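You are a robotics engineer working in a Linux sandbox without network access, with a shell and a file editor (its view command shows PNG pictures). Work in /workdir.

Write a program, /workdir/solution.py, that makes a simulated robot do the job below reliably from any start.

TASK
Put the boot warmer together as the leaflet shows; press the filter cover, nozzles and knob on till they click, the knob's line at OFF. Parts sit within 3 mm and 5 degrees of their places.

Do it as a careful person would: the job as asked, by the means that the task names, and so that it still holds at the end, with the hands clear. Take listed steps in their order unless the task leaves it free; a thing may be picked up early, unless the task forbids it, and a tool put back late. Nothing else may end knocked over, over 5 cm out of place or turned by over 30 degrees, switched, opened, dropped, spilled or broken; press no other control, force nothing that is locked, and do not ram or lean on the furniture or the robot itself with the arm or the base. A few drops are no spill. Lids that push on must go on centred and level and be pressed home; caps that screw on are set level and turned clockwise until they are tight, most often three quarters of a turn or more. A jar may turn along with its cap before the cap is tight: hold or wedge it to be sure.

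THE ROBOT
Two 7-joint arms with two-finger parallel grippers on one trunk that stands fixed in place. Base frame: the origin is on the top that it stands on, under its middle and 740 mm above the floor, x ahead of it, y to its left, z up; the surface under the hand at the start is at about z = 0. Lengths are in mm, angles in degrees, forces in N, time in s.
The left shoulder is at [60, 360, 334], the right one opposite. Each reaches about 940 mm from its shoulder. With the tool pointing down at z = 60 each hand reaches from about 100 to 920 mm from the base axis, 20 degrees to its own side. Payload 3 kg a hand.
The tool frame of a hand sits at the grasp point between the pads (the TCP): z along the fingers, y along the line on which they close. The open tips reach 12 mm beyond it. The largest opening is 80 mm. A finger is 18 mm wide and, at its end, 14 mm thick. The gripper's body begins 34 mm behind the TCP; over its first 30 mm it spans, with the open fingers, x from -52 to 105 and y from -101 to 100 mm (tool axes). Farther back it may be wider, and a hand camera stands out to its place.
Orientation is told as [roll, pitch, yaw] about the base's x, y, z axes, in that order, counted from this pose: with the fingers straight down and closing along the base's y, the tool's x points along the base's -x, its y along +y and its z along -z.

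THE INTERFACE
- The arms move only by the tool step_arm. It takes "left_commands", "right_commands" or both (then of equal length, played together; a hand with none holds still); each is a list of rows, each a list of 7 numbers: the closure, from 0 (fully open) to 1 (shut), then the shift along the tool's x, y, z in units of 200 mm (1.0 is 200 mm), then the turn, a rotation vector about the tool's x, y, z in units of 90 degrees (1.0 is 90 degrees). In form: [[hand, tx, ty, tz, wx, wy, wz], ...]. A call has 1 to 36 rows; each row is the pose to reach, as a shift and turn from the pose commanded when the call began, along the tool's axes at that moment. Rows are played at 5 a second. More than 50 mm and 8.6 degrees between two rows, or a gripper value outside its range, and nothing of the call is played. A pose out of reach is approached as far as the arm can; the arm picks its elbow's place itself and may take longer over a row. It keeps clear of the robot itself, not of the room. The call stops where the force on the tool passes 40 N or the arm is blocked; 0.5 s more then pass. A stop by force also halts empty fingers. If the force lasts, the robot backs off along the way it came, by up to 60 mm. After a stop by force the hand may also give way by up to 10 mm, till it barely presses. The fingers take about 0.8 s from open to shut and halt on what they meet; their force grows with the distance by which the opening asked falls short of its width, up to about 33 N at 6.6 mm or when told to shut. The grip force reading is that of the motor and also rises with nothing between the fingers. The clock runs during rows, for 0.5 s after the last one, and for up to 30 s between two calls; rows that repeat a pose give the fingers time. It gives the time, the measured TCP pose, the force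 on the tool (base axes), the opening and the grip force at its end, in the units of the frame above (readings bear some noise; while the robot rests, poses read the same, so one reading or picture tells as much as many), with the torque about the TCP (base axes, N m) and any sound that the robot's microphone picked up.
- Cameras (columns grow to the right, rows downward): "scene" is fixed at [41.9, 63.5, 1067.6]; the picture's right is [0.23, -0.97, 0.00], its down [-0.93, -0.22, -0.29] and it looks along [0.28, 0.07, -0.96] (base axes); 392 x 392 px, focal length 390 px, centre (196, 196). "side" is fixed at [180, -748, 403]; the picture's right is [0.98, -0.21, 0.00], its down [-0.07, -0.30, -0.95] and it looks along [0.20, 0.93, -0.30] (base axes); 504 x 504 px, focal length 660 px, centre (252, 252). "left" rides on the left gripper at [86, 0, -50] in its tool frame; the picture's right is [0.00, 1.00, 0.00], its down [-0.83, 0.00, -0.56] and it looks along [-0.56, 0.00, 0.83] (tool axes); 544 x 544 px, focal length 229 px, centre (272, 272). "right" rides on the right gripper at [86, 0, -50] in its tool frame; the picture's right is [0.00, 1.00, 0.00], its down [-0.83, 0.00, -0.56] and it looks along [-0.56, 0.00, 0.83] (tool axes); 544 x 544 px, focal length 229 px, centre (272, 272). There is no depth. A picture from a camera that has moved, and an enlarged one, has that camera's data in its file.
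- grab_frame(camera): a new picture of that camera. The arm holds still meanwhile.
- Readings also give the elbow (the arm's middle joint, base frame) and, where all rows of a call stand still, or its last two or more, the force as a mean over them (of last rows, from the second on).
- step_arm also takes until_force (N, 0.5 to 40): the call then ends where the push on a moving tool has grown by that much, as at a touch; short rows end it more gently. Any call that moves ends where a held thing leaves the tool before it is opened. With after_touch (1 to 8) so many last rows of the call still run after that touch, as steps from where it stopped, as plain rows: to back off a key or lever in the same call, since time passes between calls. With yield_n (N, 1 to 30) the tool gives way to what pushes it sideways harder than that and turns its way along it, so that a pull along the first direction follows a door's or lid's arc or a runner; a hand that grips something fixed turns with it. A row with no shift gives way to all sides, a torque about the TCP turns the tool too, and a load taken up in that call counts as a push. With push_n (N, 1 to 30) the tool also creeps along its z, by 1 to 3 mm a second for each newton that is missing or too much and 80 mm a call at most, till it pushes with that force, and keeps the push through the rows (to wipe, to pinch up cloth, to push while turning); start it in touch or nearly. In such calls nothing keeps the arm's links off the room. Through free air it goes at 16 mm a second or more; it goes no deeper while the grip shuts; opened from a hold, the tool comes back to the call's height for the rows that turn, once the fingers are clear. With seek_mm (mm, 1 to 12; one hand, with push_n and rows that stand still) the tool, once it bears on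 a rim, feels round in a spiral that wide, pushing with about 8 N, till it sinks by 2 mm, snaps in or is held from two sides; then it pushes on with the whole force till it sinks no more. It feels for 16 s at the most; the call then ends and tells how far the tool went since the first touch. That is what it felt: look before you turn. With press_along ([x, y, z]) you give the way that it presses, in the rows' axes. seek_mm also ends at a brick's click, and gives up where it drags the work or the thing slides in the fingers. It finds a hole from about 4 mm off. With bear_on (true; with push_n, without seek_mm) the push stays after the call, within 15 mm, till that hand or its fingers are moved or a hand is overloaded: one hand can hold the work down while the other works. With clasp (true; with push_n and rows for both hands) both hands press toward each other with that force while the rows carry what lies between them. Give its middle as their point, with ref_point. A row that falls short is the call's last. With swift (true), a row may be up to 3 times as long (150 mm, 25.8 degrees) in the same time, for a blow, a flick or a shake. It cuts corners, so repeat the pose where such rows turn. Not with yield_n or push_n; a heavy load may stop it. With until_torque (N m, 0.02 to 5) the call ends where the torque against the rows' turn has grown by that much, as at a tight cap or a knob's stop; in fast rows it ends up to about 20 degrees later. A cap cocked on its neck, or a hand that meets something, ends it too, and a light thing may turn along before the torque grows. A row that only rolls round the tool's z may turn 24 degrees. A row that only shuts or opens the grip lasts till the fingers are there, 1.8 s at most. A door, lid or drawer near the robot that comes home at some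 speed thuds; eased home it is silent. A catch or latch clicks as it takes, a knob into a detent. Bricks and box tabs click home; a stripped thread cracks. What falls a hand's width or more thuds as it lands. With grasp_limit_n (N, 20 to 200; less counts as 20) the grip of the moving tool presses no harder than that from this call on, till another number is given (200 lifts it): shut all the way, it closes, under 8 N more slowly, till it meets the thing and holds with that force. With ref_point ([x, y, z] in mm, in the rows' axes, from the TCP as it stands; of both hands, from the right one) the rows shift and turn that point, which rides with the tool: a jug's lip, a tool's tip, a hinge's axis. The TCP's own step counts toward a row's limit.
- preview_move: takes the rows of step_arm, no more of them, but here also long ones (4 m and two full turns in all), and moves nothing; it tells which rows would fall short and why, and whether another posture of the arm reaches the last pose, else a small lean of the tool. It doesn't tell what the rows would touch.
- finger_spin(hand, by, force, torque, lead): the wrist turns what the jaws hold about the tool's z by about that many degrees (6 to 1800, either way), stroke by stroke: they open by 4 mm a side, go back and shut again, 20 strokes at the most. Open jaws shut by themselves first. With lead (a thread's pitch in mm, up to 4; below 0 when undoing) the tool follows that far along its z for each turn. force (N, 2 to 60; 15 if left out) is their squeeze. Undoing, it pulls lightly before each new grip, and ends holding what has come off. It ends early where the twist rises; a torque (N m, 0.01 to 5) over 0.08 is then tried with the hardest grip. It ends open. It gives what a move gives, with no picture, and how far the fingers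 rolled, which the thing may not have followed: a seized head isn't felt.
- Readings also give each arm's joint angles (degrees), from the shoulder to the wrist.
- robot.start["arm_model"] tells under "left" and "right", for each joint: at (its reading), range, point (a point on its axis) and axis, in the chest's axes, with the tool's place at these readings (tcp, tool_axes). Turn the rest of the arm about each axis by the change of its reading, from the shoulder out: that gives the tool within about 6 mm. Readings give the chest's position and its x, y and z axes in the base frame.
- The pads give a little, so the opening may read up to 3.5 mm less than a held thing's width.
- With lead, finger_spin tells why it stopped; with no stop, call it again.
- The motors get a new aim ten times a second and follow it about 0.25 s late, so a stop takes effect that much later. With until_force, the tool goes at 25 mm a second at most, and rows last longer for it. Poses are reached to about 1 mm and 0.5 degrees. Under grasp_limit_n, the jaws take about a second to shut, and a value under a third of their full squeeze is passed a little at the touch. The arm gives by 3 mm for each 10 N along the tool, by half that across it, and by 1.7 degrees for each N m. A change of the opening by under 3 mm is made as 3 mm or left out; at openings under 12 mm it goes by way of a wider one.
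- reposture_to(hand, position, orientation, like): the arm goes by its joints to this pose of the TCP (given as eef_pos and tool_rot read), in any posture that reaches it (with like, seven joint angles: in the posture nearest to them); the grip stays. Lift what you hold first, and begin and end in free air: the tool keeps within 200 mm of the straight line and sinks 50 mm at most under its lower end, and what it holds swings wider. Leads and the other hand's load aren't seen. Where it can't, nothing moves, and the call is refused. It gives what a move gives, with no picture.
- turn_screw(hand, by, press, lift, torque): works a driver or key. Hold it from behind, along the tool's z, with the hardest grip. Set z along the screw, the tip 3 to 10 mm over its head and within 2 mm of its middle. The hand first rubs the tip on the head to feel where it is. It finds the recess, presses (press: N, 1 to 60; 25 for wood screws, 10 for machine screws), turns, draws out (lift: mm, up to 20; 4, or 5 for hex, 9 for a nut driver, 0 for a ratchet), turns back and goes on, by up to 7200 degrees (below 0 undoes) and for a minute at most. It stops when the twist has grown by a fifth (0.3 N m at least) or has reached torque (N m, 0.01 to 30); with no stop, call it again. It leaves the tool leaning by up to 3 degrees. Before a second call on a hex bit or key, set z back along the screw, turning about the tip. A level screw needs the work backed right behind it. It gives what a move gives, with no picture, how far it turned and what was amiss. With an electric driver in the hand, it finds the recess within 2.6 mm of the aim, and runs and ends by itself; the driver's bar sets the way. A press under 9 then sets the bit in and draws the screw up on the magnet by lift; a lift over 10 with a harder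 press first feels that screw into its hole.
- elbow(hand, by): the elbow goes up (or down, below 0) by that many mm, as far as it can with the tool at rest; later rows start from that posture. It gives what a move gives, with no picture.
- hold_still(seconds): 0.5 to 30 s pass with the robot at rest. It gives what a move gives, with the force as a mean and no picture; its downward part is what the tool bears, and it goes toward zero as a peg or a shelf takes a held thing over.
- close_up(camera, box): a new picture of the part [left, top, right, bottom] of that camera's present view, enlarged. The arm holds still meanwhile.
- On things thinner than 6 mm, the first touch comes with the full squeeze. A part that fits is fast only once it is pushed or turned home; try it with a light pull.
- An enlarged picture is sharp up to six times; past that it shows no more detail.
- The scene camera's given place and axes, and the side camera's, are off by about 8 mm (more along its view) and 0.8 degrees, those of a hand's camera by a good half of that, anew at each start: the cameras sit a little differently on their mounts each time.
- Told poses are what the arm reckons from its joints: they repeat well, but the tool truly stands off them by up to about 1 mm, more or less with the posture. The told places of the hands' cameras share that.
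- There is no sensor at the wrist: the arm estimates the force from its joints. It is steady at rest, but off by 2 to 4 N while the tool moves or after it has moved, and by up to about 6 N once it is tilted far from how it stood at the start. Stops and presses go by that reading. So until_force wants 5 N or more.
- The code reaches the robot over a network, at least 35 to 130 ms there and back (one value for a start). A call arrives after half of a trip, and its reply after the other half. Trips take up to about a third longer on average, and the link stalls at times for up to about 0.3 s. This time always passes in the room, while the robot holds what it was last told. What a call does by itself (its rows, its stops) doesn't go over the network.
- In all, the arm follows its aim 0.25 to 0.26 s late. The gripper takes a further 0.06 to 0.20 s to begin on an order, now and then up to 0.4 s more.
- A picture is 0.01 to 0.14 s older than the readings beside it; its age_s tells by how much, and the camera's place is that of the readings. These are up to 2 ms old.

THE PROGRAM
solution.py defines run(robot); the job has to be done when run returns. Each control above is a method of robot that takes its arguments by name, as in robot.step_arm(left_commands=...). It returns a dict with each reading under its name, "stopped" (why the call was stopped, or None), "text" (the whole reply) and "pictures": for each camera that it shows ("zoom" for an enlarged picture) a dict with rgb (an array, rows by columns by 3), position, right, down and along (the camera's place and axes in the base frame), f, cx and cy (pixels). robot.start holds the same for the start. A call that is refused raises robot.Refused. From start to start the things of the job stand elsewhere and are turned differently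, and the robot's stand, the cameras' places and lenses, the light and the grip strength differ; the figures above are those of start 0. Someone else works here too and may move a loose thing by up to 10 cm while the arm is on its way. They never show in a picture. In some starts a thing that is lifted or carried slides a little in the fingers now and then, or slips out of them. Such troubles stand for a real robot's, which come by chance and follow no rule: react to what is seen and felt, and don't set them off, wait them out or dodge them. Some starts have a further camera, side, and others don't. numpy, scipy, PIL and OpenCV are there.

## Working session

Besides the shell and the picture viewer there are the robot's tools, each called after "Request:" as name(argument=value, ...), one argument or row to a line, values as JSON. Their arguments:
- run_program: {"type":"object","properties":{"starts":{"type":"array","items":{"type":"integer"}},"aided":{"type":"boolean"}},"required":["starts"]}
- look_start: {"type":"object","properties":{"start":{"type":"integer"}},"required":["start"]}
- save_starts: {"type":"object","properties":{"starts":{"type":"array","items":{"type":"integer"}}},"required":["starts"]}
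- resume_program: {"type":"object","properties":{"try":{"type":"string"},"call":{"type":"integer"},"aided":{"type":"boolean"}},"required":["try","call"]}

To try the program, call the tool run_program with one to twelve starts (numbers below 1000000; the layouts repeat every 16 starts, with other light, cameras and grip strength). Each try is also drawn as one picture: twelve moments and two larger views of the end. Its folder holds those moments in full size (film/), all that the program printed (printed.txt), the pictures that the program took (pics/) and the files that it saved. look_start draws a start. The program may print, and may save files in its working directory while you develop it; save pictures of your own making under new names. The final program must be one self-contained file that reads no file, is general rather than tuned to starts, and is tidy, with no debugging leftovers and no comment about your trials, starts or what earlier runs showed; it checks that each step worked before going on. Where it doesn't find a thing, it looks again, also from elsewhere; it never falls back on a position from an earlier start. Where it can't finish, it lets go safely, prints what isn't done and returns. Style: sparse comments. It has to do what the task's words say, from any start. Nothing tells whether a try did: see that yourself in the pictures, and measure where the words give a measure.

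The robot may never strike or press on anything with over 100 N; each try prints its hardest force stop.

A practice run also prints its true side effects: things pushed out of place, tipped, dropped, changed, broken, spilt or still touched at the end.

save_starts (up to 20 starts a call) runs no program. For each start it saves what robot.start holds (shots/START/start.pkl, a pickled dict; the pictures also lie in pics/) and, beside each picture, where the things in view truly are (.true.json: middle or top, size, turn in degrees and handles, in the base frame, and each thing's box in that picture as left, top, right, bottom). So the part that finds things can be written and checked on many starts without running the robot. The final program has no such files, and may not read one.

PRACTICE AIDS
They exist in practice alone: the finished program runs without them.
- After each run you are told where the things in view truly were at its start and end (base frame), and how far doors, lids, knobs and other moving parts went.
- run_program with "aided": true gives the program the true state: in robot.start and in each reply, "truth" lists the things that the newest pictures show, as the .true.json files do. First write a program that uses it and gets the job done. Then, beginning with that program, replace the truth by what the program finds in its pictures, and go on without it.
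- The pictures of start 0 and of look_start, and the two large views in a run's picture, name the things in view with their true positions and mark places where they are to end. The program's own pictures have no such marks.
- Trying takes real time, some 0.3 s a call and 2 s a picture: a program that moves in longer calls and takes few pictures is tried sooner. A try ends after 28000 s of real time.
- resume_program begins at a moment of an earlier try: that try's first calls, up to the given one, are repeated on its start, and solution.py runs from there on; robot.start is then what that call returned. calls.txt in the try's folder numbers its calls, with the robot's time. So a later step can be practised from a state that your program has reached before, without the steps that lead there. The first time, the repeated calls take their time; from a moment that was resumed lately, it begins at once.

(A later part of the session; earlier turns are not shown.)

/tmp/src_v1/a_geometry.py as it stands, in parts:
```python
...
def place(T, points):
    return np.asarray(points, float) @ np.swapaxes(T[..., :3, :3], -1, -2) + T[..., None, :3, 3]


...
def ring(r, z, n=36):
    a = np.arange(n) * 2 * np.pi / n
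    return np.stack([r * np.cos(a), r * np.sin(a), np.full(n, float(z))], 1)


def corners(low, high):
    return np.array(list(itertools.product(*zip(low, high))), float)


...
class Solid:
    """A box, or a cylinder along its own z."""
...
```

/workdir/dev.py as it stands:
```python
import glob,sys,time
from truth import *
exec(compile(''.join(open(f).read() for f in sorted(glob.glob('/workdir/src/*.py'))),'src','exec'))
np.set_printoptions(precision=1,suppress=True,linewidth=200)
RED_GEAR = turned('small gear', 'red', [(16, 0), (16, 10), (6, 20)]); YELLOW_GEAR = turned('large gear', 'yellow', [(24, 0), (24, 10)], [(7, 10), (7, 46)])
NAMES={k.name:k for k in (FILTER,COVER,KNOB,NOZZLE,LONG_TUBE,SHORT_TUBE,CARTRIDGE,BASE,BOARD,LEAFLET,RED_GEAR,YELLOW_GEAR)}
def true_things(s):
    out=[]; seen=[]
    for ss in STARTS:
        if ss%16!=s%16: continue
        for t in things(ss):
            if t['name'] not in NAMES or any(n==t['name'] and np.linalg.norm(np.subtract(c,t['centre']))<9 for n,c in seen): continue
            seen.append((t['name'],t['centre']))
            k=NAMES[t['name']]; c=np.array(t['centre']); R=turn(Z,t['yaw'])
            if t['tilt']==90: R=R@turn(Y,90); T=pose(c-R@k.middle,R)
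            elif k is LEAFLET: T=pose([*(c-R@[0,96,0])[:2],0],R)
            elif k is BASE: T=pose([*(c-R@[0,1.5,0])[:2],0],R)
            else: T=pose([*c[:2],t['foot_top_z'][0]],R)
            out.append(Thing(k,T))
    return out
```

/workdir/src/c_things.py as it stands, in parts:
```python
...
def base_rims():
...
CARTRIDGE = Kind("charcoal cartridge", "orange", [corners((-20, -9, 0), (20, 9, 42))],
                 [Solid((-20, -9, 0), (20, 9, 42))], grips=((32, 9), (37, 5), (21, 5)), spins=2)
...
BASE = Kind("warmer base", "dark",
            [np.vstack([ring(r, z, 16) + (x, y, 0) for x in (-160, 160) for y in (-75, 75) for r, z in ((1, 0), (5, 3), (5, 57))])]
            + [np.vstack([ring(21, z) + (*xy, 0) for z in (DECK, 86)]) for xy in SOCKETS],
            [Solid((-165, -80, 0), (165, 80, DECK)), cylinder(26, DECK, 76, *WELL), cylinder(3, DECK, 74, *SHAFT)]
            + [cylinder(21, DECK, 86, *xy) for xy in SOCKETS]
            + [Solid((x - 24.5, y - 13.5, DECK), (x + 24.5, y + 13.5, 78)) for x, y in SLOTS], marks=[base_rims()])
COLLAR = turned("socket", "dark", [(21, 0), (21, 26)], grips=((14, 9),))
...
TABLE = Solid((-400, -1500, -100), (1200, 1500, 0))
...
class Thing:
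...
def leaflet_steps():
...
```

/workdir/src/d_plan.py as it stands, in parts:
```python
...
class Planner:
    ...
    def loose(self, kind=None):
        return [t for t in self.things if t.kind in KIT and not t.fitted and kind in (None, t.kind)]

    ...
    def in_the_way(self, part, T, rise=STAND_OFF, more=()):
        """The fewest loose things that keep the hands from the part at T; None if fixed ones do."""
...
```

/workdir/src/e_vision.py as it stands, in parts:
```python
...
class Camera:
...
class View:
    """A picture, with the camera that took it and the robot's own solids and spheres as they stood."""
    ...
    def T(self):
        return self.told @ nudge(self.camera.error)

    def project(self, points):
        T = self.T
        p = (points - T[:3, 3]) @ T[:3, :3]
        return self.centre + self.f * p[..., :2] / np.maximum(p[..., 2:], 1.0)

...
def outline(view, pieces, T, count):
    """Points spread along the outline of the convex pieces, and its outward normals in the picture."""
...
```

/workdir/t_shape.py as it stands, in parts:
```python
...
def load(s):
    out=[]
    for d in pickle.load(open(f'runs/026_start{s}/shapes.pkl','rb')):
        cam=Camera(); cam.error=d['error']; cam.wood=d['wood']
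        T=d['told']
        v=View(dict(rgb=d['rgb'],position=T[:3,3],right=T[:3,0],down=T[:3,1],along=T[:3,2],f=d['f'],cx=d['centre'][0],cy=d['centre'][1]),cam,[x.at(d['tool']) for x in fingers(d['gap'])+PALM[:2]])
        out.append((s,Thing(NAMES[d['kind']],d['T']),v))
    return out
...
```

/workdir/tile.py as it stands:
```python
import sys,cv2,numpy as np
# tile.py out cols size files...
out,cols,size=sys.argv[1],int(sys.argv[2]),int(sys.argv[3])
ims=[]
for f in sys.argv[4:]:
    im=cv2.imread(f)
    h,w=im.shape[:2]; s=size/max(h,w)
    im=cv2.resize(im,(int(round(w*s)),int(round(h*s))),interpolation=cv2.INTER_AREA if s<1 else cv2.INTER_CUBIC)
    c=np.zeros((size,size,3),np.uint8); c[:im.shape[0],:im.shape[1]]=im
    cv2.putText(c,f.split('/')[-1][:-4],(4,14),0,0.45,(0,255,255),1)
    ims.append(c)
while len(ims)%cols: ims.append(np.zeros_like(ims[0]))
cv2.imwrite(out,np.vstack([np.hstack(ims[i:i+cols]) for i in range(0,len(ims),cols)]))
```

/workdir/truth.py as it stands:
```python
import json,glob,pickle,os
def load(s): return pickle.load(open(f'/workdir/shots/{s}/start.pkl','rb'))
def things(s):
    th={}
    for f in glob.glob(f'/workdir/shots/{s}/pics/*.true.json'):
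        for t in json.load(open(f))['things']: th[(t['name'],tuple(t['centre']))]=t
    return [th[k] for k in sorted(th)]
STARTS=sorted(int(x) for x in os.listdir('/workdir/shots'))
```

```bash
cd /workdir; for s in 3 7 4; do echo "--- $s"; grep -n -B9 -m1 TROUBLE runs/028_start$s/debug.txt | cut -c1-210; done; echo; grep -A14 -m1 '== #' runs/028_start2/debug.txt | cut -c1-200;  grep -B8 -m1 "made out" runs/028_start4/debug.txt | cut -c1-200
```

```text
--- 3
4-    @53 settle timer knob -> [290.5 -90.5   0. ] by [-0.3 -0.1  0. ] [0. 0. 0.] [0.51, 36.0]
5-    @53 knob_line timer knob -> [290.5 -90.5   0. ] by [0. 0. 0.] [ 0.   0.  82.3] 1.0
6-STOCK #53 base(327,132,43)1.1 leaf(593,115,132)0.3 boar(379,380,8)1.0 nozz(476,-140,21)1.0 nozz(363,-141,21)1.0 nozz(217,-211,21)1.0 nozz(374,-246,21)1.0 filt(158,114,12)1.0 cart(456,255,21)1.0 cart(166,452,2
7-== #53 air filter air filter [157.5 114.5  12. ] FIT right tilt 15 z 27 cost 10 2 s
8-  #54 t72.2 step r  [356.4 -90.  303.8] F [-0.5  1.8 -1.5] gap 59.2 0.0   
9-  #57 t76.1 step r  [159.8 113.7  81.7] F [-0.9  0.3 -1.6] gap 59.2 0.2   
10-    @58 settle air filter -> [156.9 114.2   0. ] by [-0.6 -0.3  0. ] [0. 0. 0.] [1.0, 70.0]
11-  #59 t77.0 step r  [158.3 114.2  72.1] F [-0.4  1.  -0.5] gap 59.2 0.2   
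12-  #60 t79.5 step r {'until_force': 10} [159.  113.6  31.9] F [-0.2  2.6 -2.1] gap 59.2 0.0 touch  
13:TROUBLE #60 the right hand did not arrive: stopped in row 6 (right hand): the force on the tool changed by as much as was asked; the commanded pose now lies on the row's line, as far along as the tool got
--- 7
12-    @69 settle air filter -> [205.8 147.4   0. ] by [-0.7 -0.4  0. ] [0. 0. 0.] [1.0, 70.0]
13-  #70 t97.7 step r  [206.1 147.6  72.4] F [2.1 1.  2.2] gap 58.9 0.0   
14-  #71 t100.2 step r {'until_force': 10} [205.6 146.9  28. ] F [ 0.9 -0.7  1.5] gap 58.9 0.1   
15-  #72 t101.8 step r  [205.5 147.1  28.4] F [ 0.4 -0.7  2.3] gap 39.4 1.6   
16-  #73 t103.6 step r  [206.  146.9  83. ] F [0.6 0.8 1.7] gap 39.3 1.8   
17-    @74 settle_held air filter -> [205.9 145.7  55.2] by [-0.3 -1.   0.6] [ 0.2  0.7 -0. ] [1.0, 56.0]
18-  #77 t107.1 step r  [316.9 115.6 124.7] F [1.6 1.4 1.9] gap 39.3 1.2   
19-    @78 settle_held air filter -> [317.2 114.4  96.9] by [-0.3  0.1 -0. ] [-0.   0.6 -0. ] [1.0, 56.0]
20-    @79 settle_base warmer base -> [354.1 114.8   0. ] by [-3.8 -0.   0. ] [ 0.   0.  -0.6] [0.2, 87.0]
21:TROUBLE #79 the base is not where it was
--- 4
2-  #2 t2.8 step r  [547.6 109.7 445.9] F [-1.1  0.8 -0.2] gap 79.9 0.0   
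3-    @12 settle warmer base -> [375.  214.4   0. ] by [ 3.  -1.6  0. ] [0.  0.  0.3] [0.27, 215.0]
4-    @64 settle timer knob -> [149.2  65.    0. ] by [-0.1  0.9  0. ] [0. 0. 0.] [0.61, 43.0]
5-    @64 knob_line timer knob -> [149.2  65.    0. ] by [0. 0. 0.] [  0.    0.  161.4] 1.0
6-STOCK #64 base(369,233,43)1.0 leaf(558,271,132)0.5 boar(377,479,8)1.1 nozz(407,4,21)1.0 nozz(323,-1,21)1.0 nozz(296,-112,21)1.0 nozz(495,-111,21)1.0 filt(182,246,12)1.0 cart(529,551,21)0.9 cart(253,516,21)0.9
7-== #64 air filter air filter [182.3 245.5  12. ] FIT right tilt 0 z 28 cost 15 2 s
8-  #68 t99.4 step r  [ 136.4 -360.2  863.8] F [-3.  -1.2 -0.4] gap 58.9 0.0   
9-  #72 t105.4 step r  [181.5 245.2  82.3] F [-1.4 -0.2 -0.5] gap 58.9 0.1   
10-    @73 settle air filter -> [182.3 245.5   0. ] by [0. 0. 0.] [0. 0. 0.] [0.0, 0.0]
11:TROUBLE #73 the air filter is not where it was

== #54 air filter air filter [ 88.8 100.4  12. ] FIT right tilt 30 z 26 cost 12 3 s
  #55 t71.9 step r  [307.  -81.1 303.8] F [-0.3  3.4  0.7] gap 59.0 0.0   
  #58 t75.9 step r  [ 91.6 102.   81.3] F [-0.4  0.2  0.9] gap 59.0 0.1   
    @59 settle air filter -> [88.4 99.8  0. ] by [-0.4 -0.6  0. ] [0. 0. 0.] [1.0, 70.0]
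  #60 t76.8 step r  [ 91.7 102.5  71.5] F [-1.4 -0.3  1.5] gap 59.0 0.1   
  #61 t79.4 step r {'until_force': 10} [ 92.  101.7  26.6] F [-2.2  0.9  0.9] gap 59.0 0.1   
  #62 t80.6 step r  [ 92.  101.8  27.1] F [-2.3  0.9  0.6] gap 31.8 9.0 STOP stopped in row 2 (right hand): the held thing left the tool; the commanded pose is now the measured one  
TROUBLE #62 no hold on the air filter
  #63 t81.7 step r  [ 92.1 101.9  26.9] F [-2.2  1.   0.5] gap 46.0 0.2   
  #64 t83.1 step r  [ 91.8 101.8  82. ] F [-0.4  0.4 -1. ] gap 46.0 0.1   
    @115 settle timer knob -> [243.  -82.4   0. ] by [ 0.4 -0.7  0. ] [0. 0. 0.] [0.51, 36.0]
    @115 knob_line timer knob -> [243.  -82.4   0. ] by [0. 0. 0.] [  0.    0.  125.2] 1.0
STOCK #115 base(359,214,43)1.0 leaf(601,207,132)0.3 boar(379,480,8)0.9 nozz(340,-107,21)1.0 nozz(476,-32,21)1.0 nozz(294,-6,21)1.0 nozz(505,-131,21)1.0 filt(90,99,12)1.0 cart(209,452,21)0.9 cart(548,4
== #115 air filter air filter [89.9 99.4 12. ] FIT right tilt 30 z 26 cost 12 3 s
  #116 t150.9 step r  [307.1 -81.5 304.2] F [-0.4  3.2  0.2] gap 59.2 0.1   
  #157 t229.1 step r  [180.4 -16.5  76.5] F [ 0.4  0.7 -2.9] gap 58.7 0.0   
  #160 t232.9 step r  [180.1 -19.3  82.3] F [-0.7  0.3 -1.9] gap 58.7 0.1   
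    @161 settle air filter -> [179.7 -21.6   0. ] by [-0.3 -2.2  0. ] [0. 0. 0.] [1.0, 70.0]
  #162 t233.9 step r  [180.2 -21.6  72.6] F [-2.1  0.2 -1.7] gap 58.7 0.1   
  #163 t236.5 step r {'until_force': 10} [179.9 -21.7  27.5] F [-2.5 -0.2 -0.1] gap 58.7 0.0   
  #164 t237.8 step r  [179.9 -21.8  27.1] F [-1.9 -0.7 -0.7] gap 39.3 0.0 STOP stopped in row 3 (right hand): the held thing left the tool; the commanded pose is now the measured one  
  #165 t240.1 step r  [179.6 -22.3  82.1] F [-1.6 -0.2 -0.7] gap 38.8 0.1   
    @166 settle_held air filter -> [179.6 -22.2  55. ] by [-0. -0.  0.] [-0. -0. -0.] [0.0, 0.0]
TROUBLE #166 the air filter can't be made out in the hand
```

```bash
cd /workdir; grep -E "^==|TROUBLE|STOCK|STOP" runs/028_start4/debug.txt | cut -c1-200 | head -12; sed -n '/^== #1[0-9][0-9]/,+22p' runs/028_start4/debug.txt | head -24 | cut -c1-200; grep -E "gap (3|4)[0-9]" runs/028_start2/debug.txt | grep -v "gap 4[56]" | cut -c1-190 | head -12; cd runs; python3 ../tile.py /tmp/t.png 4 450 028_start3/v058_settle.jpg 028_start3/film/*03*.png 028_start4/v073_settle.jpg 028_start4/v161_settle.jpg 028_start4/v166_settle_held.jpg 028_start2/v059_settle.jpg $(ls 028_start2/v*held.jpg | head -1) 028_start7/v079_settle_base.jpg; ls 028_start3/film
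```

```text
STOCK #64 base(369,233,43)1.0 leaf(558,271,132)0.5 boar(377,479,8)1.1 nozz(407,4,21)1.0 nozz(323,-1,21)1.0 nozz(296,-112,21)1.0 nozz(495,-111,21)1.0 filt(182,246,12)1.0 cart(529,551,21)0.9 cart(253,51
== #64 air filter air filter [182.3 245.5  12. ] FIT right tilt 0 z 28 cost 15 2 s
TROUBLE #73 the air filter is not where it was
STOCK #130 base(369,232,43)1.0 leaf(558,271,132)0.4 boar(377,478,8)1.1 nozz(407,4,21)1.0 nozz(296,-112,21)1.0 nozz(323,-1,21)1.0 nozz(495,-111,21)1.0 filt(109,229,12)1.0 cart(529,551,21)1.0 cart(252,5
== #130 air filter air filter [108.5 229.   12. ] ASIDE [180. -20.   0.] right tilt -30 z 26 cost 22 4 s
  #145 t211.5 step r  [107.6 223.4  26.6] F [-2.5  0.6  1.1] gap 37.7 1.9 STOP stopped in row 2 (right hand): the held thing left the tool; the commanded pose is now the measured one  
== #156 air filter air filter [180.  -19.5  12. ] FIT right tilt 0 z 28 cost 7 2 s
  #164 t237.8 step r  [179.9 -21.8  27.1] F [-1.9 -0.7 -0.7] gap 39.3 0.0 STOP stopped in row 3 (right hand): the held thing left the tool; the commanded pose is now the measured one  
TROUBLE #166 the air filter can't be made out in the hand
TROUBLE #168 the air filter can't be made out in the hand
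TROUBLE #170 the air filter can't be made out in the hand
TROUBLE #172 the air filter can't be made out in the hand
== #130 air filter air filter [108.5 229.   12. ] ASIDE [180. -20.   0.] right tilt -30 z 26 cost 22 4 s
  #134 t195.9 step r  [ 136.5 -359.6  863.8] F [-3.5 -1.1  1.4] gap 58.9 0.1   
  #141 t206.7 step r  [108.6 225.3  81.3] F [-1.1  0.3  0.4] gap 58.9 0.0   
    @142 settle air filter -> [107.9 227.1   0. ] by [-0.6 -1.9  0. ] [0. 0. 0.] [0.77, 54.0]
  #143 t207.7 step r  [107.6 223.4  72. ] F [0.1 1.1 0.6] gap 58.9 0.0   
  #144 t210.3 step r {'until_force': 10} [107.8 223.2  26.2] F [-2.1  0.9  2.3] gap 58.9 0.0   
  #145 t211.5 step r  [107.6 223.4  26.6] F [-2.5  0.6  1.1] gap 37.7 1.9 STOP stopped in row 2 (right hand): the held thing left the tool; the commanded pose is now the measured one  
  #146 t213.3 step r  [108.3 223.1  82.1] F [-1.2  0.1 -0.5] gap 37.7 1.8   
    @147 settle_held air filter -> [108.1 226.1  55.2] by [-0.3 -0.7 -0.3] [ 0.1 -0.   0. ] [1.0, 52.0]
    @152 settle_held air filter -> [181.2 -20.1  54.8] by [ 0.3 -0.9  0.2] [-0.1  0.1  0. ] [1.0, 51.0]
  #153 t221.0 step r  [181.6 -16.3  36.5] F [-1.1 -0.2 -1.3] gap 37.7 1.8   
  #154 t222.6 step r {'until_force': 6} [180.9 -16.1  22.8] F [-0.3  0.   2.6] gap 37.7 2.3   
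  #155 t224.2 step r  [180.5 -17.1  21.7] F [ 0.5  0.7 -0.9] gap 58.7 0.1   
  #156 t225.6 step r  [180.3 -16.7  76.3] F [ 0.4  0.4 -3. ] gap 58.7 0.0   
== #156 air filter air filter [180.  -19.5  12. ] FIT right tilt 0 z 28 cost 7 2 s
  #157 t229.1 step r  [180.4 -16.5  76.5] F [ 0.4  0.7 -2.9] gap 58.7 0.0   
  #160 t232.9 step r  [180.1 -19.3  82.3] F [-0.7  0.3 -1.9] gap 58.7 0.1   
    @161 settle air filter -> [179.7 -21.6   0. ] by [-0.3 -2.2  0. ] [0. 0. 0.] [1.0, 70.0]
  #162 t233.9 step r  [180.2 -21.6  72.6] F [-2.1  0.2 -1.7] gap 58.7 0.1   
  #163 t236.5 step r {'until_force': 10} [179.9 -21.7  27.5] F [-2.5 -0.2 -0.1] gap 58.7 0.0   
  #164 t237.8 step r  [179.9 -21.8  27.1] F [-1.9 -0.7 -0.7] gap 39.3 0.0 STOP stopped in row 3 (right hand): the held thing left the tool; the commanded pose is now the measured one  
  #165 t240.1 step r  [179.6 -22.3  82.1] F [-1.6 -0.2 -0.7] gap 38.8 0.1   
    @166 settle_held air filter -> [179.6 -22.2  55. ] by [-0. -0.  0.] [-0. -0. -0.] [0.0, 0.0]
  #62 t80.6 step r  [ 92.  101.8  27.1] F [-2.3  0.9  0.6] gap 31.8 9.0 STOP stopped in row 2 (right hand): the held thing left the tool; the commanded pose is now the measured one  
  #123 t159.4 step r  [ 92.9 100.4  26.9] F [-1.3  2.6 -0.2] gap 32.2 11.1 STOP stopped in row 2 (right hand): the held thing left the tool; the commanded pose is now the measured one  
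  #184 t239.0 step r  [94.2 99.2 27.2] F [-2.1  0.7  2.4] gap 32.2 10.0 STOP stopped in row 2 (right hand): the held thing left the tool; the commanded pose is now the measured one  
  #245 t318.8 step r  [94.  97.4 26.8] F [-1.7  0.5  2.7] gap 33.4 15.4 STOP stopped in row 3 (right hand): the held thing left the tool; the commanded pose is now the measured one  
  #246 t320.0 step r  [93.9 97.3 26.7] F [-1.6  0.5  2.7] gap 47.2 0.1   
  #247 t321.3 step r  [93.9 97.4 81.6] F [0.4 2.2 1.1] gap 47.2 0.0   
  #306 t399.9 step r  [94.1 95.4 26.5] F [1.2 0.6 1.6] gap 32.2 9.5 STOP stopped in row 2 (right hand): the held thing left the tool; the commanded pose is now the measured one  
  #367 t483.0 step r  [94.  94.  26.4] F [-1.2 -0.6  3.5] gap 31.6 8.5 STOP stopped in row 2 (right hand): the held thing left the tool; the commanded pose is now the measured one  
  #428 t564.1 step r  [95.2 93.  26.5] F [-2.1  0.1  0.6] gap 33.0 2.3 STOP stopped in row 2 (right hand): the held thing left the tool; the commanded pose is now the measured one  
  #429 t565.2 step r  [95.2 92.9 26.4] F [-2.1  0.3  0.9] gap 47.2 0.1   
  #430 t566.6 step r  [94.9 93.  81.6] F [-0.5  1.3 -2.1] gap 47.2 0.0   
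  #489 t642.4 step r  [94.1 91.7 26.5] F [ 0.1 -0.6  1. ] gap 36.8 3.1 STOP stopped in row 2 (right hand): the held thing left the tool; the commanded pose is now the measured one  
00_0s.png
01_18s.png
02_41s.png
03_72s.png
04_97s.png
05_121s.png
06_153s.png
07_192s.png
08_240s.png
09_299s.png
10_370s.png
11_437s.png
```

View /tmp/t.png

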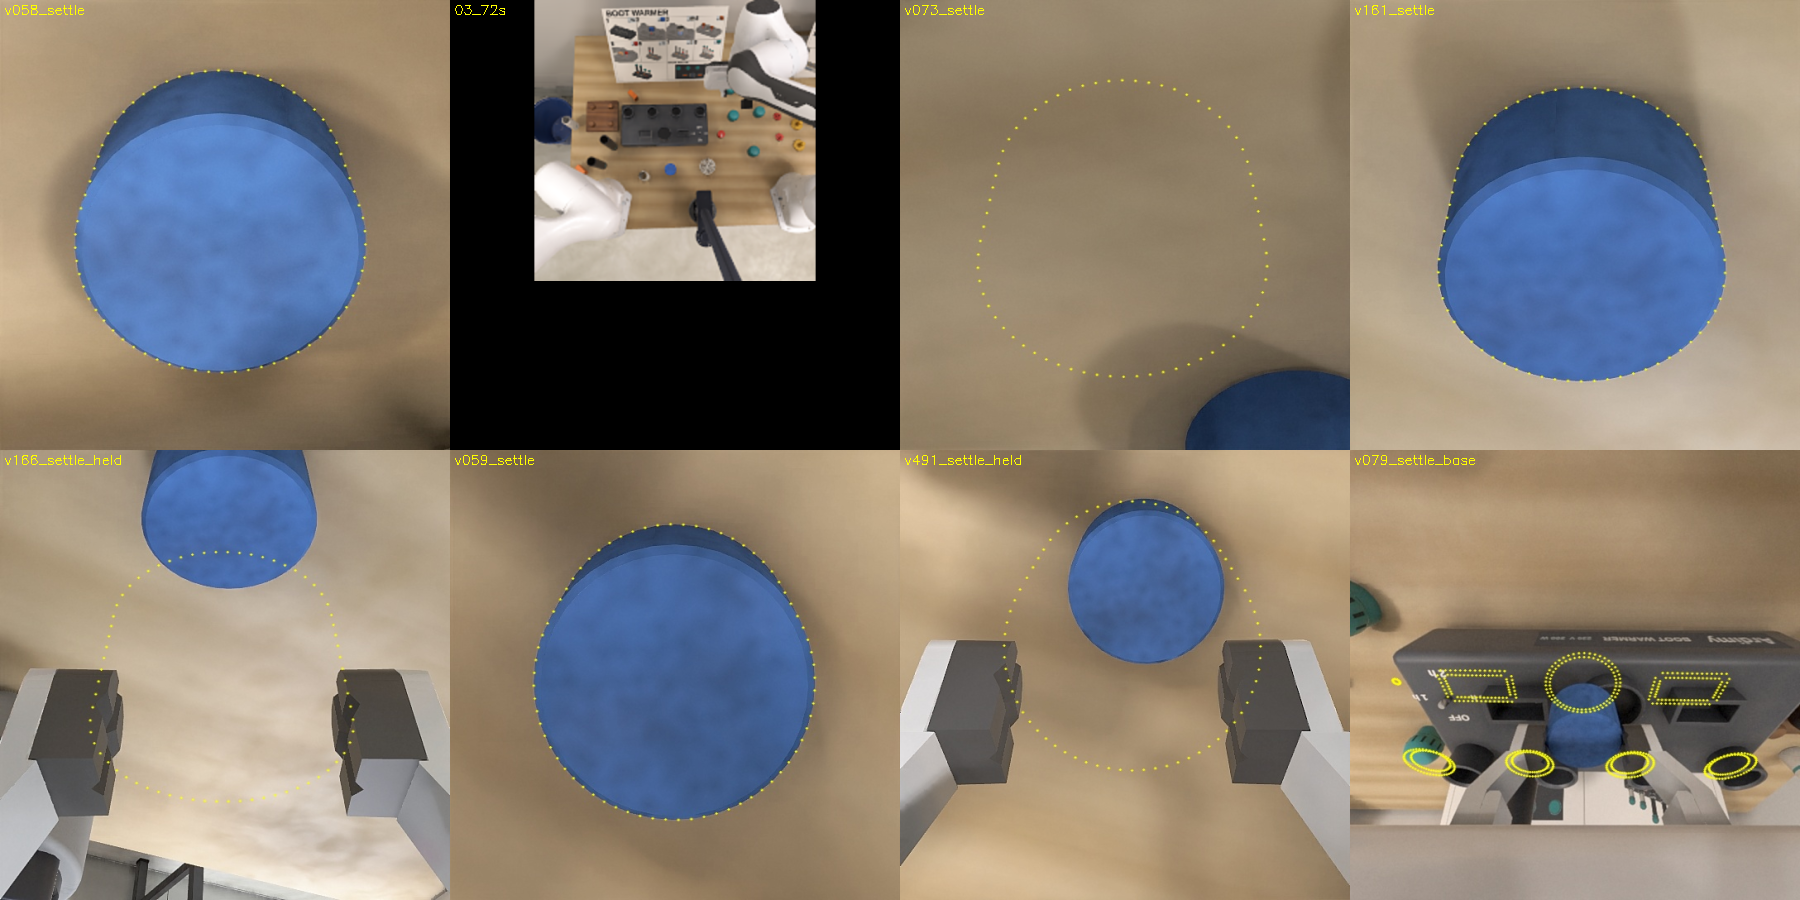

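```bash
cd /workdir; echo "--5"; grep -B48 -m1 "does not go home" runs/028_start5/debug.txt | grep -E "==|@|until|push" | cut -c1-200 | head -24; echo "--0";  grep -B48 -m1 "does not go home" runs/028_start0/debug.txt | grep -E "==|@|until|push" | cut -c1-200 | head -10; grep -B1 "TROUBLE" runs/028_start0/debug.txt | grep "@" | cut -c1-150 | head -3; echo "--6"; grep -E "knob_line|snap" runs/028_start6/debug.txt | cut -c1-150;  grep -B1 "TROUBLE" runs/028_start6/debug.txt | grep "@" | cut -c1-150 | head -2
```

```text
--5
  #296 t431.1 step l {'until_force': 8} [417.2 364.4 205.6] F [-2.3 -1.2  2.5] gap 31.4 28.9 touch  
    @297 settle_held long tube -> [416.1 364.1  62. ] by [ 0.  -0.1 -0. ] [ 0. -0.  0.] [0.78, 131.0]
== #299 long tube long tube [176.9 373.5  80. ] FIT left tilt 60 z 152 cost 22 3 s
    @304 settle long tube -> [178.  373.2   0. ] by [ 1.2 -0.3  0. ] [0. 0. 0.] [0.96, 180.0]
  #306 t446.1 step l {'until_force': 10} [184.9 375.1 152.1] F [-1.1 -1.3  1.6] gap 46.2 0.0   
    @309 settle_held long tube -> [176.6 373.6  54.5] by [-2.2  0.1 -0.4] [-0.2  0.7 -0. ] [0.94, 147.0]
    @314 settle_held long tube -> [430.2 271.9  99.4] by [ 5.3 -3.4 -7. ] [-1.4 -1.8  0. ] [0.72, 101.0]
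    @315 settle_base warmer base -> [386.6 225.5   0. ] by [-1.1 -0.3  0. ] [0.  0.  0.7] [0.48, 41.0]
    @318 settle_held long tube -> [422.9 275.4  92.7] by [-0.1 -0.6 -2.7] [-0.2 -0.3  0. ] [0.81, 116.0]
    @318 settle_base warmer base -> [387.5 225.3  -0.2] by [ 0.9 -0.3 -0.2] [ 0.   0.  -0.2] [0.45, 49.0]
  #321 t462.6 step l {'until_force': 8} [430.6 269.1 237.4] F [-2.6  0.4  0.7] gap 31.1 28.4 touch  
  #322 t465.0 step l {'push_n': 15} [431.6 268.5 237. ] F [-2.  -0.4 15.4] gap 31.1 28.9   
    @323 settle_held long tube -> [425.3 274.7  69.9] by [-0.2  0.4 -5.1] [-0.3 -0.4  0. ] [0.85, 122.0]
    @326 settle_held long tube -> [421.  277.9 105.3] by [-2.6  2.5 -0.4] [ 0.8  1.  -0. ] [0.87, 128.0]
    @327 settle_base warmer base -> [386.1 225.4   0. ] by [-0.4 -0.2  0. ] [0.  0.  0.3] [0.53, 33.0]
    @330 settle_held long tube -> [421.  275.4  95.1] by [-0.6 -0.1  0. ] [ 0.1  0.1 -0. ] [0.84, 123.0]
    @330 settle_base warmer base -> [387.6 225.3  -0.2] by [ 1.4 -0.1 -0.2] [ 0.   0.  -0.3] [0.47, 58.0]
  #332 t473.7 step l {'until_force': 8} [431.8 268.8 226.9] F [-3.1  0.1  0.3] gap 31.1 29.2   
    @333 settle_held long tube -> [425.8 274.   59.1] by [ 1.  -0.9 -0.1] [-0.2 -0.3  0. ] [0.83, 123.0]
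    @336 settle_held long tube -> [420.7 276.6 106. ] by [-1.9  1.8 -0.2] [ 0.6  0.7 -0. ] [0.84, 122.0]
    @337 settle_base warmer base -> [385.  225.5   0. ] by [-1.2  0.2  0. ] [0.  0.  0.1] [0.56, 37.0]
    @340 settle_held long tube -> [421.4 276.2  95.2] by [-0.6  0.4  0.4] [ 0.1  0.2 -0. ] [0.86, 126.0]
    @340 settle_base warmer base -> [385.4 225.8   1.1] by [0.4 0.2 1.1] [ 0.   0.  -0.1] [0.46, 45.0]
  #343 t483.6 step l {'until_force': 8} [429.3 268.7 228.4] F [-1.5  1.1  0.7] gap 31.1 29.0   
--0
    @639 settle_held short tube -> [406.7   1.2  62.5] by [-0.1 -0.1  0. ] [0.1 0.1 0. ] [0.83, 120.0]
== #641 nozzle nozzle [ 459.6 -220.1   21. ] FIT left tilt 0 z 26 cost 3 4 s
    @646 settle nozzle -> [ 459.8 -218.6    0. ] by [0.2 1.5 0. ] [0. 0. 0.] [0.96, 88.0]
  #648 t817.6 step l {'until_force': 10} [ 459.8 -218.9   25.6] F [ 0.9  0.8 -0.6] gap 57.4 0.1   
    @651 settle_held nozzle -> [ 460.2 -218.2   55.4] by [0.2 1.  0.2] [1.6 0.9 0. ] [0.96, 77.0]
    @655 settle_held nozzle -> [406.7   0.9 181.7] by [-0.2 -0.1 -0.1] [0.5 0.5 0. ] [1.0, 79.0]
    @656 settle_base warmer base -> [360.  136.6   0. ] by [-0.6  1.8  0. ] [0.  0.  1.2] [0.33, 36.0]
    @659 settle_held nozzle -> [408.1   4.  171.5] by [0.  0.5 0. ] [0.1 0.1 0. ] [1.0, 81.0]
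    @659 settle_base warmer base -> [360.2 137.9   2.4] by [0.2 1.3 2.4] [ 0.   0.  -0.1] [0.41, 41.0]
  #662 t831.3 step l {'until_force': 8} [409.    3.7 188. ] F [1.  0.5 0.3] gap 42.9 32.4 touch  
    @283 settle_base warmer base -> [360.9 139.9   0. ] by [0.1 4.9 0. ] [0.  0.  0.5] [0.27, 31.0]
    @353 settle_base warmer base -> [360.4 139.9   0. ] by [-0.1  5.3  0. ] [0.  0.  0.9] [0.27, 32.0]
    @423 settle_base warmer base -> [359.1 138.1   0. ] by [-1.4  3.6  0. ] [0.  0.  1.2] [0.19, 19.0]
--6
    @65 knob_line timer knob -> [207.1  84.5   0. ] by [0. 0. 0.] [  0.    0.  178.6] 1.0
  #119 t155.1 step r {'push_n': 29} [309.1 394.7  82.7] F [ -5.  -16.1  27.8] gap 57.6 27.8  HEARD snap 
    @187 knob_line timer knob -> [207.2  83.4   0. ] by [0. 0. 0.] [ 0.   0.  -0.5] 1.0
    @192 knob_line timer knob -> [208.1  82.3  54.9] by [0. 0. 0.] [-0.  -0.  -1.2] 1.0
    @197 knob_line timer knob -> [313.5 263.2  94.3] by [0. 0. 0.] [0. 0. 0.] 0.0
    @201 knob_line timer knob -> [314.1 263.3  83.4] by [0. 0. 0.] [ 0.  -0.  -0.9] 1.0
  #204 t272.4 step r {'push_n': 29} [313.8 263.4  82.5] F [ -3.5 -10.4  26.1] gap 29.1 28.0  HEARD snap 
    @205 knob_line timer knob -> [313.8 263.4  62.8] by [0. 0. 0.] [-0.   0.   1.1] 1.0
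    @344 settle_base warmer base -> [347.2 397.3   0. ] by [ 1.3 -2.6  0. ] [0.  0.  2.2] [0.29, 48.0]
    @463 settle_base warmer base -> [344.  394.6   0. ] by [-4.7 -2.1  0. ] [ 0.   0.  -0.7] [0.27, 12.0]
```

```bash
cd /workdir/runs; python3 ../tile.py /tmp/t.png 4 480 028_start5/v309_settle_held.jpg 028_start5/v314_settle_held.jpg 028_start5/v315_settle_base.jpg 028_start5/v323_settle_held.jpg 028_start0/v283_settle_base.jpg 028_start6/v344_settle_base.jpg 028_start6/v197_knob_line.jpg 028_start6/v205_knob_line.jpg; grep -E "==|settle_base" 028_start5/debug.txt | cut -c1-130 | head -12; grep -E "STOP|thud" 028_start[0156]/debug.txt | cut -c1-220 | head
```

```text
== #61 air filter charcoal cartridge [483.6 370.2  21. ] ASIDE [ 400. -140.    0.] left tilt 15 z 35 cost 13 4 s
== #79 air filter socket [402.4 186.   73. ] ASIDE [445.4 186.   60. ] left tilt 0 z 17 cost 7 4 s
    @84 settle_base warmer base -> [361.3 233.7   0. ] by [-0.5  1.4  0. ] [0.  0.  0.2] [0.58, 324.0]
    @91 settle_base warmer base -> [364.7 232.1   0. ] by [-1.3 -1.6 -0. ] [0.  0.  1.1] [0.67, 360.0]
== #91 air filter socket [406.3 186.7  73. ] ASIDE [446.4 186.9  60. ] left tilt 0 z 17 cost 7 4 s
    @95 settle_base warmer base -> [364.9 232.2   0. ] by [0.2 0.1 0. ] [0. 0. 0.] [0.63, 352.0]
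    @102 settle_base warmer base -> [370.6 230.4   0. ] by [-1.9 -2.1  0. ] [0.  0.  1.9] [0.66, 359.0]
== #102 air filter socket [413.7 186.5  73. ] ASIDE [447.9 188.3  60. ] left tilt 0 z 17 cost 7 4 s
    @106 settle_base warmer base -> [370.3 230.9   0. ] by [-0.3  0.4  0. ] [0. 0. 0.] [0.63, 345.0]
    @113 settle_base warmer base -> [388.8 228.2   0. ] by [-3.  -4.3  0. ] [0.  0.  3.8] [0.42, 226.0]
== #113 air filter air filter [186.3 305.9  12. ] ASIDE [180.   0.   0.] right tilt -30 z 26 cost 25 4 s
== #136 air filter air filter [179.1   0.4  12. ] FIT right tilt 0 z 28 cost 8 3 s
028_start5/debug.txt:  #144 t217.9 step r  [179.2   1.2  27.6] F [-0.2  0.7  1.6] gap 38.9 1.1 STOP stopped in row 3 (right hand): the held thing left the tool; the commanded pose is now the measured one  
028_start5/debug.txt:  #265 t378.9 step r {'push_n': 10, 'seek_mm': 3} [363.9  89.2  86.7] F [0.4 0.7 1.1] gap 28.6 28.6 STOP stopped in row 9 (right hand): it sank and bears again, or is held from two sides; the command
```

View /tmp/t.png

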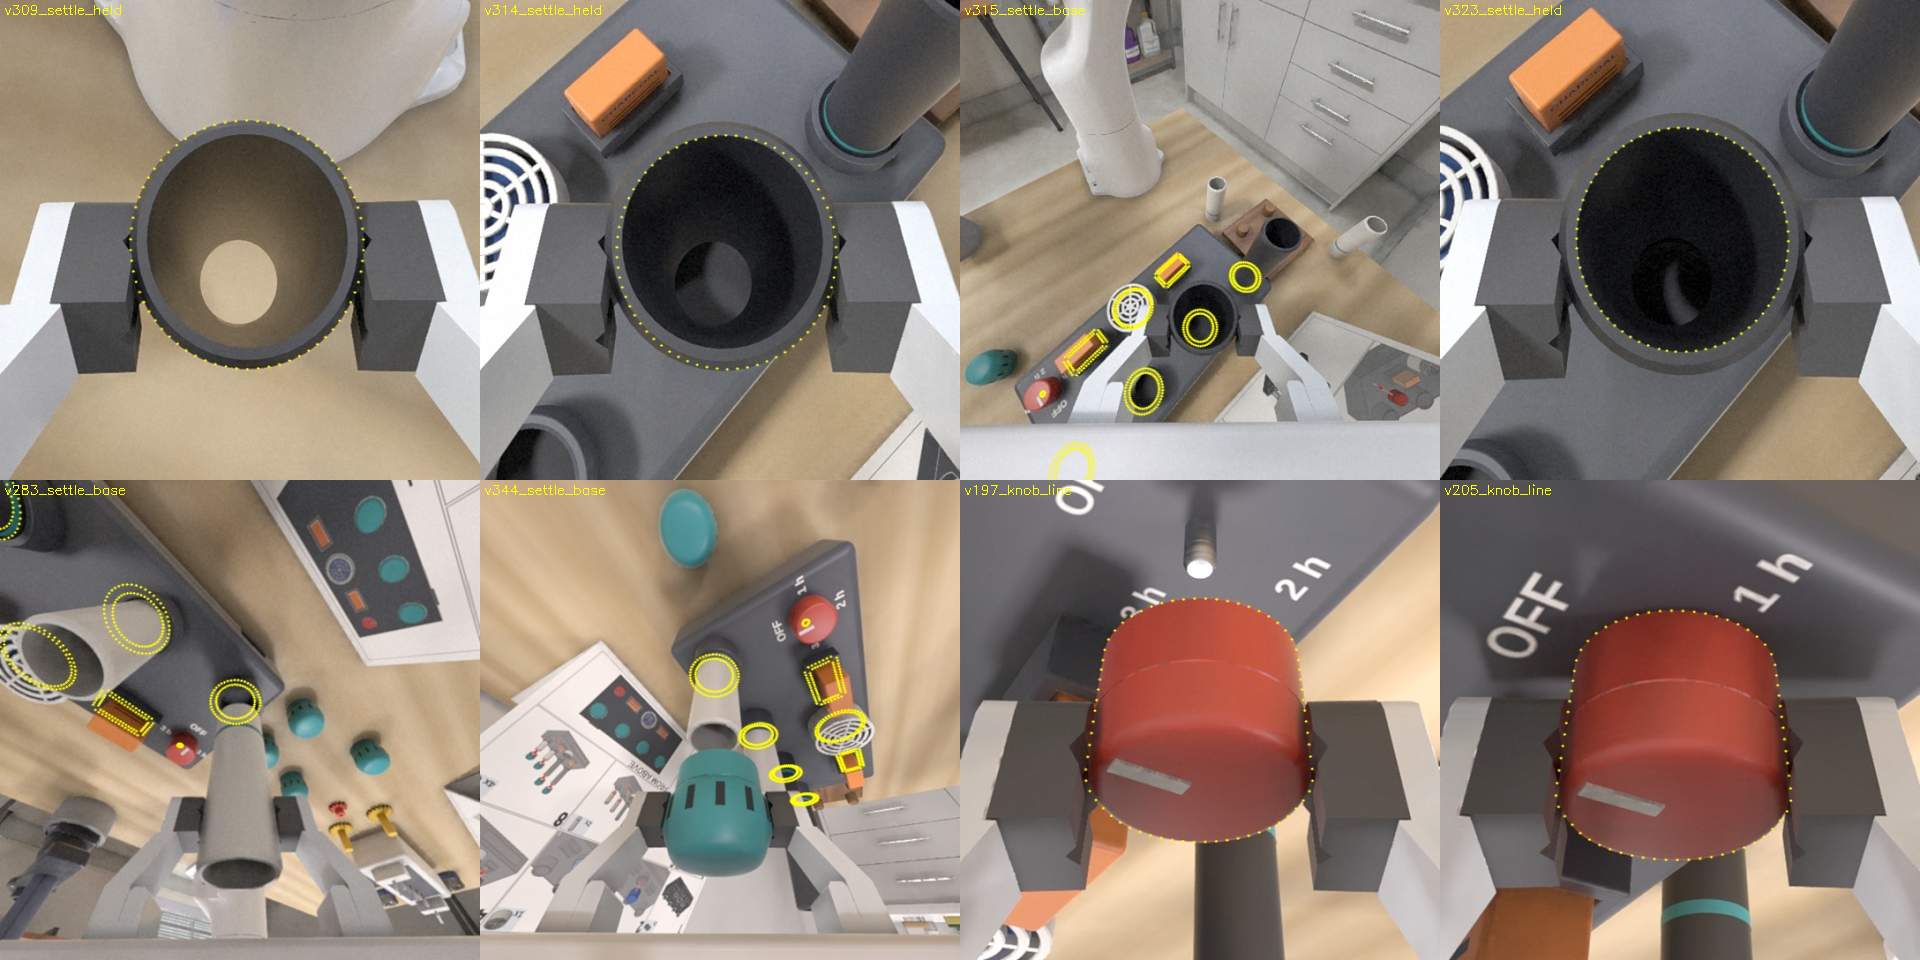

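```bash
cd /workdir; export OMP_NUM_THREADS=1; sed -n '/^== #79/,/^== #113/p' runs/028_start5/debug.txt | grep -E "until_force.: 25|gap 4" | cut -c1-170; cat > rp.py <<'E'
from dev import *
import pickle
def un(x):
    if isinstance(x,dict) and 'view' in x:
        cam=Camera(); cam.error=x['error']; cam.wood=x['wood']; T=x['told']
        return View(dict(rgb=cv2.imdecode(x['view'],1),position=T[:3,3],right=T[:3,0],down=T[:3,1],along=T[:3,2],f=x['f'],cx=x['centre'][0],cy=x['centre'][1]),cam,un(x['hand']),x['arms'])
    if isinstance(x,dict) and 'solid' in x: return Solid(*x['solid'])
    if isinstance(x,dict) and 'thing' in x:
        t=Thing(NAMES.get(x['thing'],COLLAR),x['T']); t.fitted=x['fitted']; return t
    if isinstance(x,(list,tuple)): return [un(y) for y in x]
    return x
def loadp(f): return un(pickle.load(open(f,'rb')))
def planner(f):
    things,unseen,bare,q,home,shunned,kind,seat=loadp(f)
    P=Planner(pickle.load(open('/workdir/shots/0/start.pkl','rb'))); P.things,P.unseen,P.bare_table,P.q,P.home=things,unseen,bare,q,home
    P.base=[t for t in things if t.kind is BASE][0]
    step=[s for s in leaflet_steps() if s.kind.name==kind and np.linalg.norm((P.base.T@s.seat-seat)[:3,3])<5][0]
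    return P,step,seat
def overlay(view,things,name):
    im=np.ascontiguousarray(np.clip(255*(view.rgb/255)**0.75,0,255).astype(np.uint8))
    for th in things:
        pts=outline(view,th.kind.pieces,th.T,70)[0]
        if th.kind is BASE: pts=np.vstack([pts,base_rims()[1]])
        for u in view.project(place(th.T,pts)):
            if abs(u).max()<3000: cv2.circle(im,tuple(((u-.5)*16).astype(int).tolist()),12,(255,255,0),-1,cv2.LINE_AA,4)
    cv2.imwrite(name,im[...,::-1])
def topview(P,name,extra=()):
    im=np.full((900,800,3),255,np.uint8); c=P.base.T[1,3]
    px=lambda p: np.stack([400-(p[...,1]-c)*0.9,800-p[...,0]*0.9],-1)
    for s,col in [(s,(200,200,200)) for s in P.fixtures if s is not TABLE]+[(s,(0,0,255)) for s in P.unseen]+[(s,(0,120,0)) for t in P.things for s in t.solids]+[(s,(255,0,0)) for s in extra]:
        pts=np.vstack([ring(s.half[0],z,24) for z in (-s.half[2],s.half[2])])@s.R.T+s.centre if s.round else place(s.T,corners(s.low,s.high))
        cv2.polylines(im,[cv2.convexHull(np.int32(px(pts)))],True,col,1); cv2.putText(im,str(int(pts[:,2].max())),tuple(np.int32(px(s.centre)).tolist()),0,.35,col)
    for p in px(P.bare_table): cv2.circle(im,tuple(np.int32(p).tolist()),1,(150,200,255),-1)
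    cv2.imwrite(name,im)
E
grep -E "^==|STOCK" runs/028_start1/debug.txt | head -6 | cut -c1-330; ls runs/028_start1/p1*.pkl; python3 - <<'E'
from rp import *
import glob
P,step,seat=planner(sorted(glob.glob('runs/028_start1/p1*.pkl'))[1]); topview(P,'/tmp/t.png')
part=P.loose(CARTRIDGE)[0]; print(part.middle, P.in_the_way(part,part.T))
for t in P.loose():
    b=P.in_the_way(t,t.T); print(t.kind.name,t.middle,b and [x.middle for x in b])
E
```

```text
  #87 t128.2 step l  [403.1 187.5  76.6] F [ 0.4 -0.5  1.1] gap 41.7 28.7   
  #88 t129.6 step l {'until_force': 25} [407.8 187.5  76.3] F [ 4.6 -1.5  0.1] gap 41.4 28.4 touch  
  #98 t144.8 step l  [407.2 186.6  77.6] F [ 1.2 -1.3  0.3] gap 41.7 28.9   
  #99 t146.3 step l {'until_force': 25} [414.8 186.9  77.2] F [ 5.5 -0.9  0.6] gap 41.4 28.9 touch  
  #109 t161.9 step l  [414.  186.6  76.8] F [ 2.2 -3.5  0.6] gap 41.7 29.5   
  #110 t164.4 step l {'until_force': 25} [435.4 188.3  75.5] F [ 5.6 -1.6  0.3] gap 41.2 27.9 touch  
STOCK #51 base(357,114,43)0.8 leaf(599,111,132)0.3 boar(377,387,8)0.8 nozz(489,-209,21)1.0 nozz(376,-193,21)1.0 nozz(454,-124,21)1.0 nozz(325,-112,21)1.0 filt(118,-73,12)1.0 cart(182,137,21)0.9 cart(197,389,21)0.8 knob(247,-146,10)1.0 long(271,324,80)0.9 long(480,304,80)0.9 cove(224,-59,14)0.9 shor(377,411,66)0.9
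== #51 air filter air filter [118.2 -73.4  12. ] FIT left tilt 0 z 28 cost 10 3 s
== #78 filter cover filter cover [223.9 -59.   14. ] FIT left tilt 15 z 21 cost 8 3 s
== #104 charcoal cartridge charcoal cartridge [182.4 136.7  21. ] FIT right tilt 0 z 44 cost 11 2 s
== #131 charcoal cartridge NONE 3 s
STOCK #179 base(357,114,43)0.8 leaf(599,111,132)0.3 boar(377,387,8)0.8 nozz(489,-208,21)1.0 nozz(376,-193,21)1.0 nozz(454,-125,21)1.0 nozz(325,-112,21)1.0 cart(197,389,21)0.8 knob(247,-146,10)1.0 long(271,324,80)0.9 long(480,305,80)0.9 shor(377,411,66)0.9 shor(527,-412,50)0.3
runs/028_start1/p104.pkl
runs/028_start1/p131.pkl
runs/028_start1/p179.pkl
[197.1 388.6  21. ] None
nozzle [ 489.4 -208.9   21. ] []
nozzle [ 375.8 -193.2   21. ] []
nozzle [ 454.1 -124.2   21. ] []
nozzle [ 324.7 -111.6   21. ] []
charcoal cartridge [197.1 388.6  21. ] None
timer knob [ 247.5 -145.9   10. ] []
long tube [271.2 324.3  80. ] []
long tube [479.9 304.4  80. ] []
short tube [377.4 411.3  66. ] []
```

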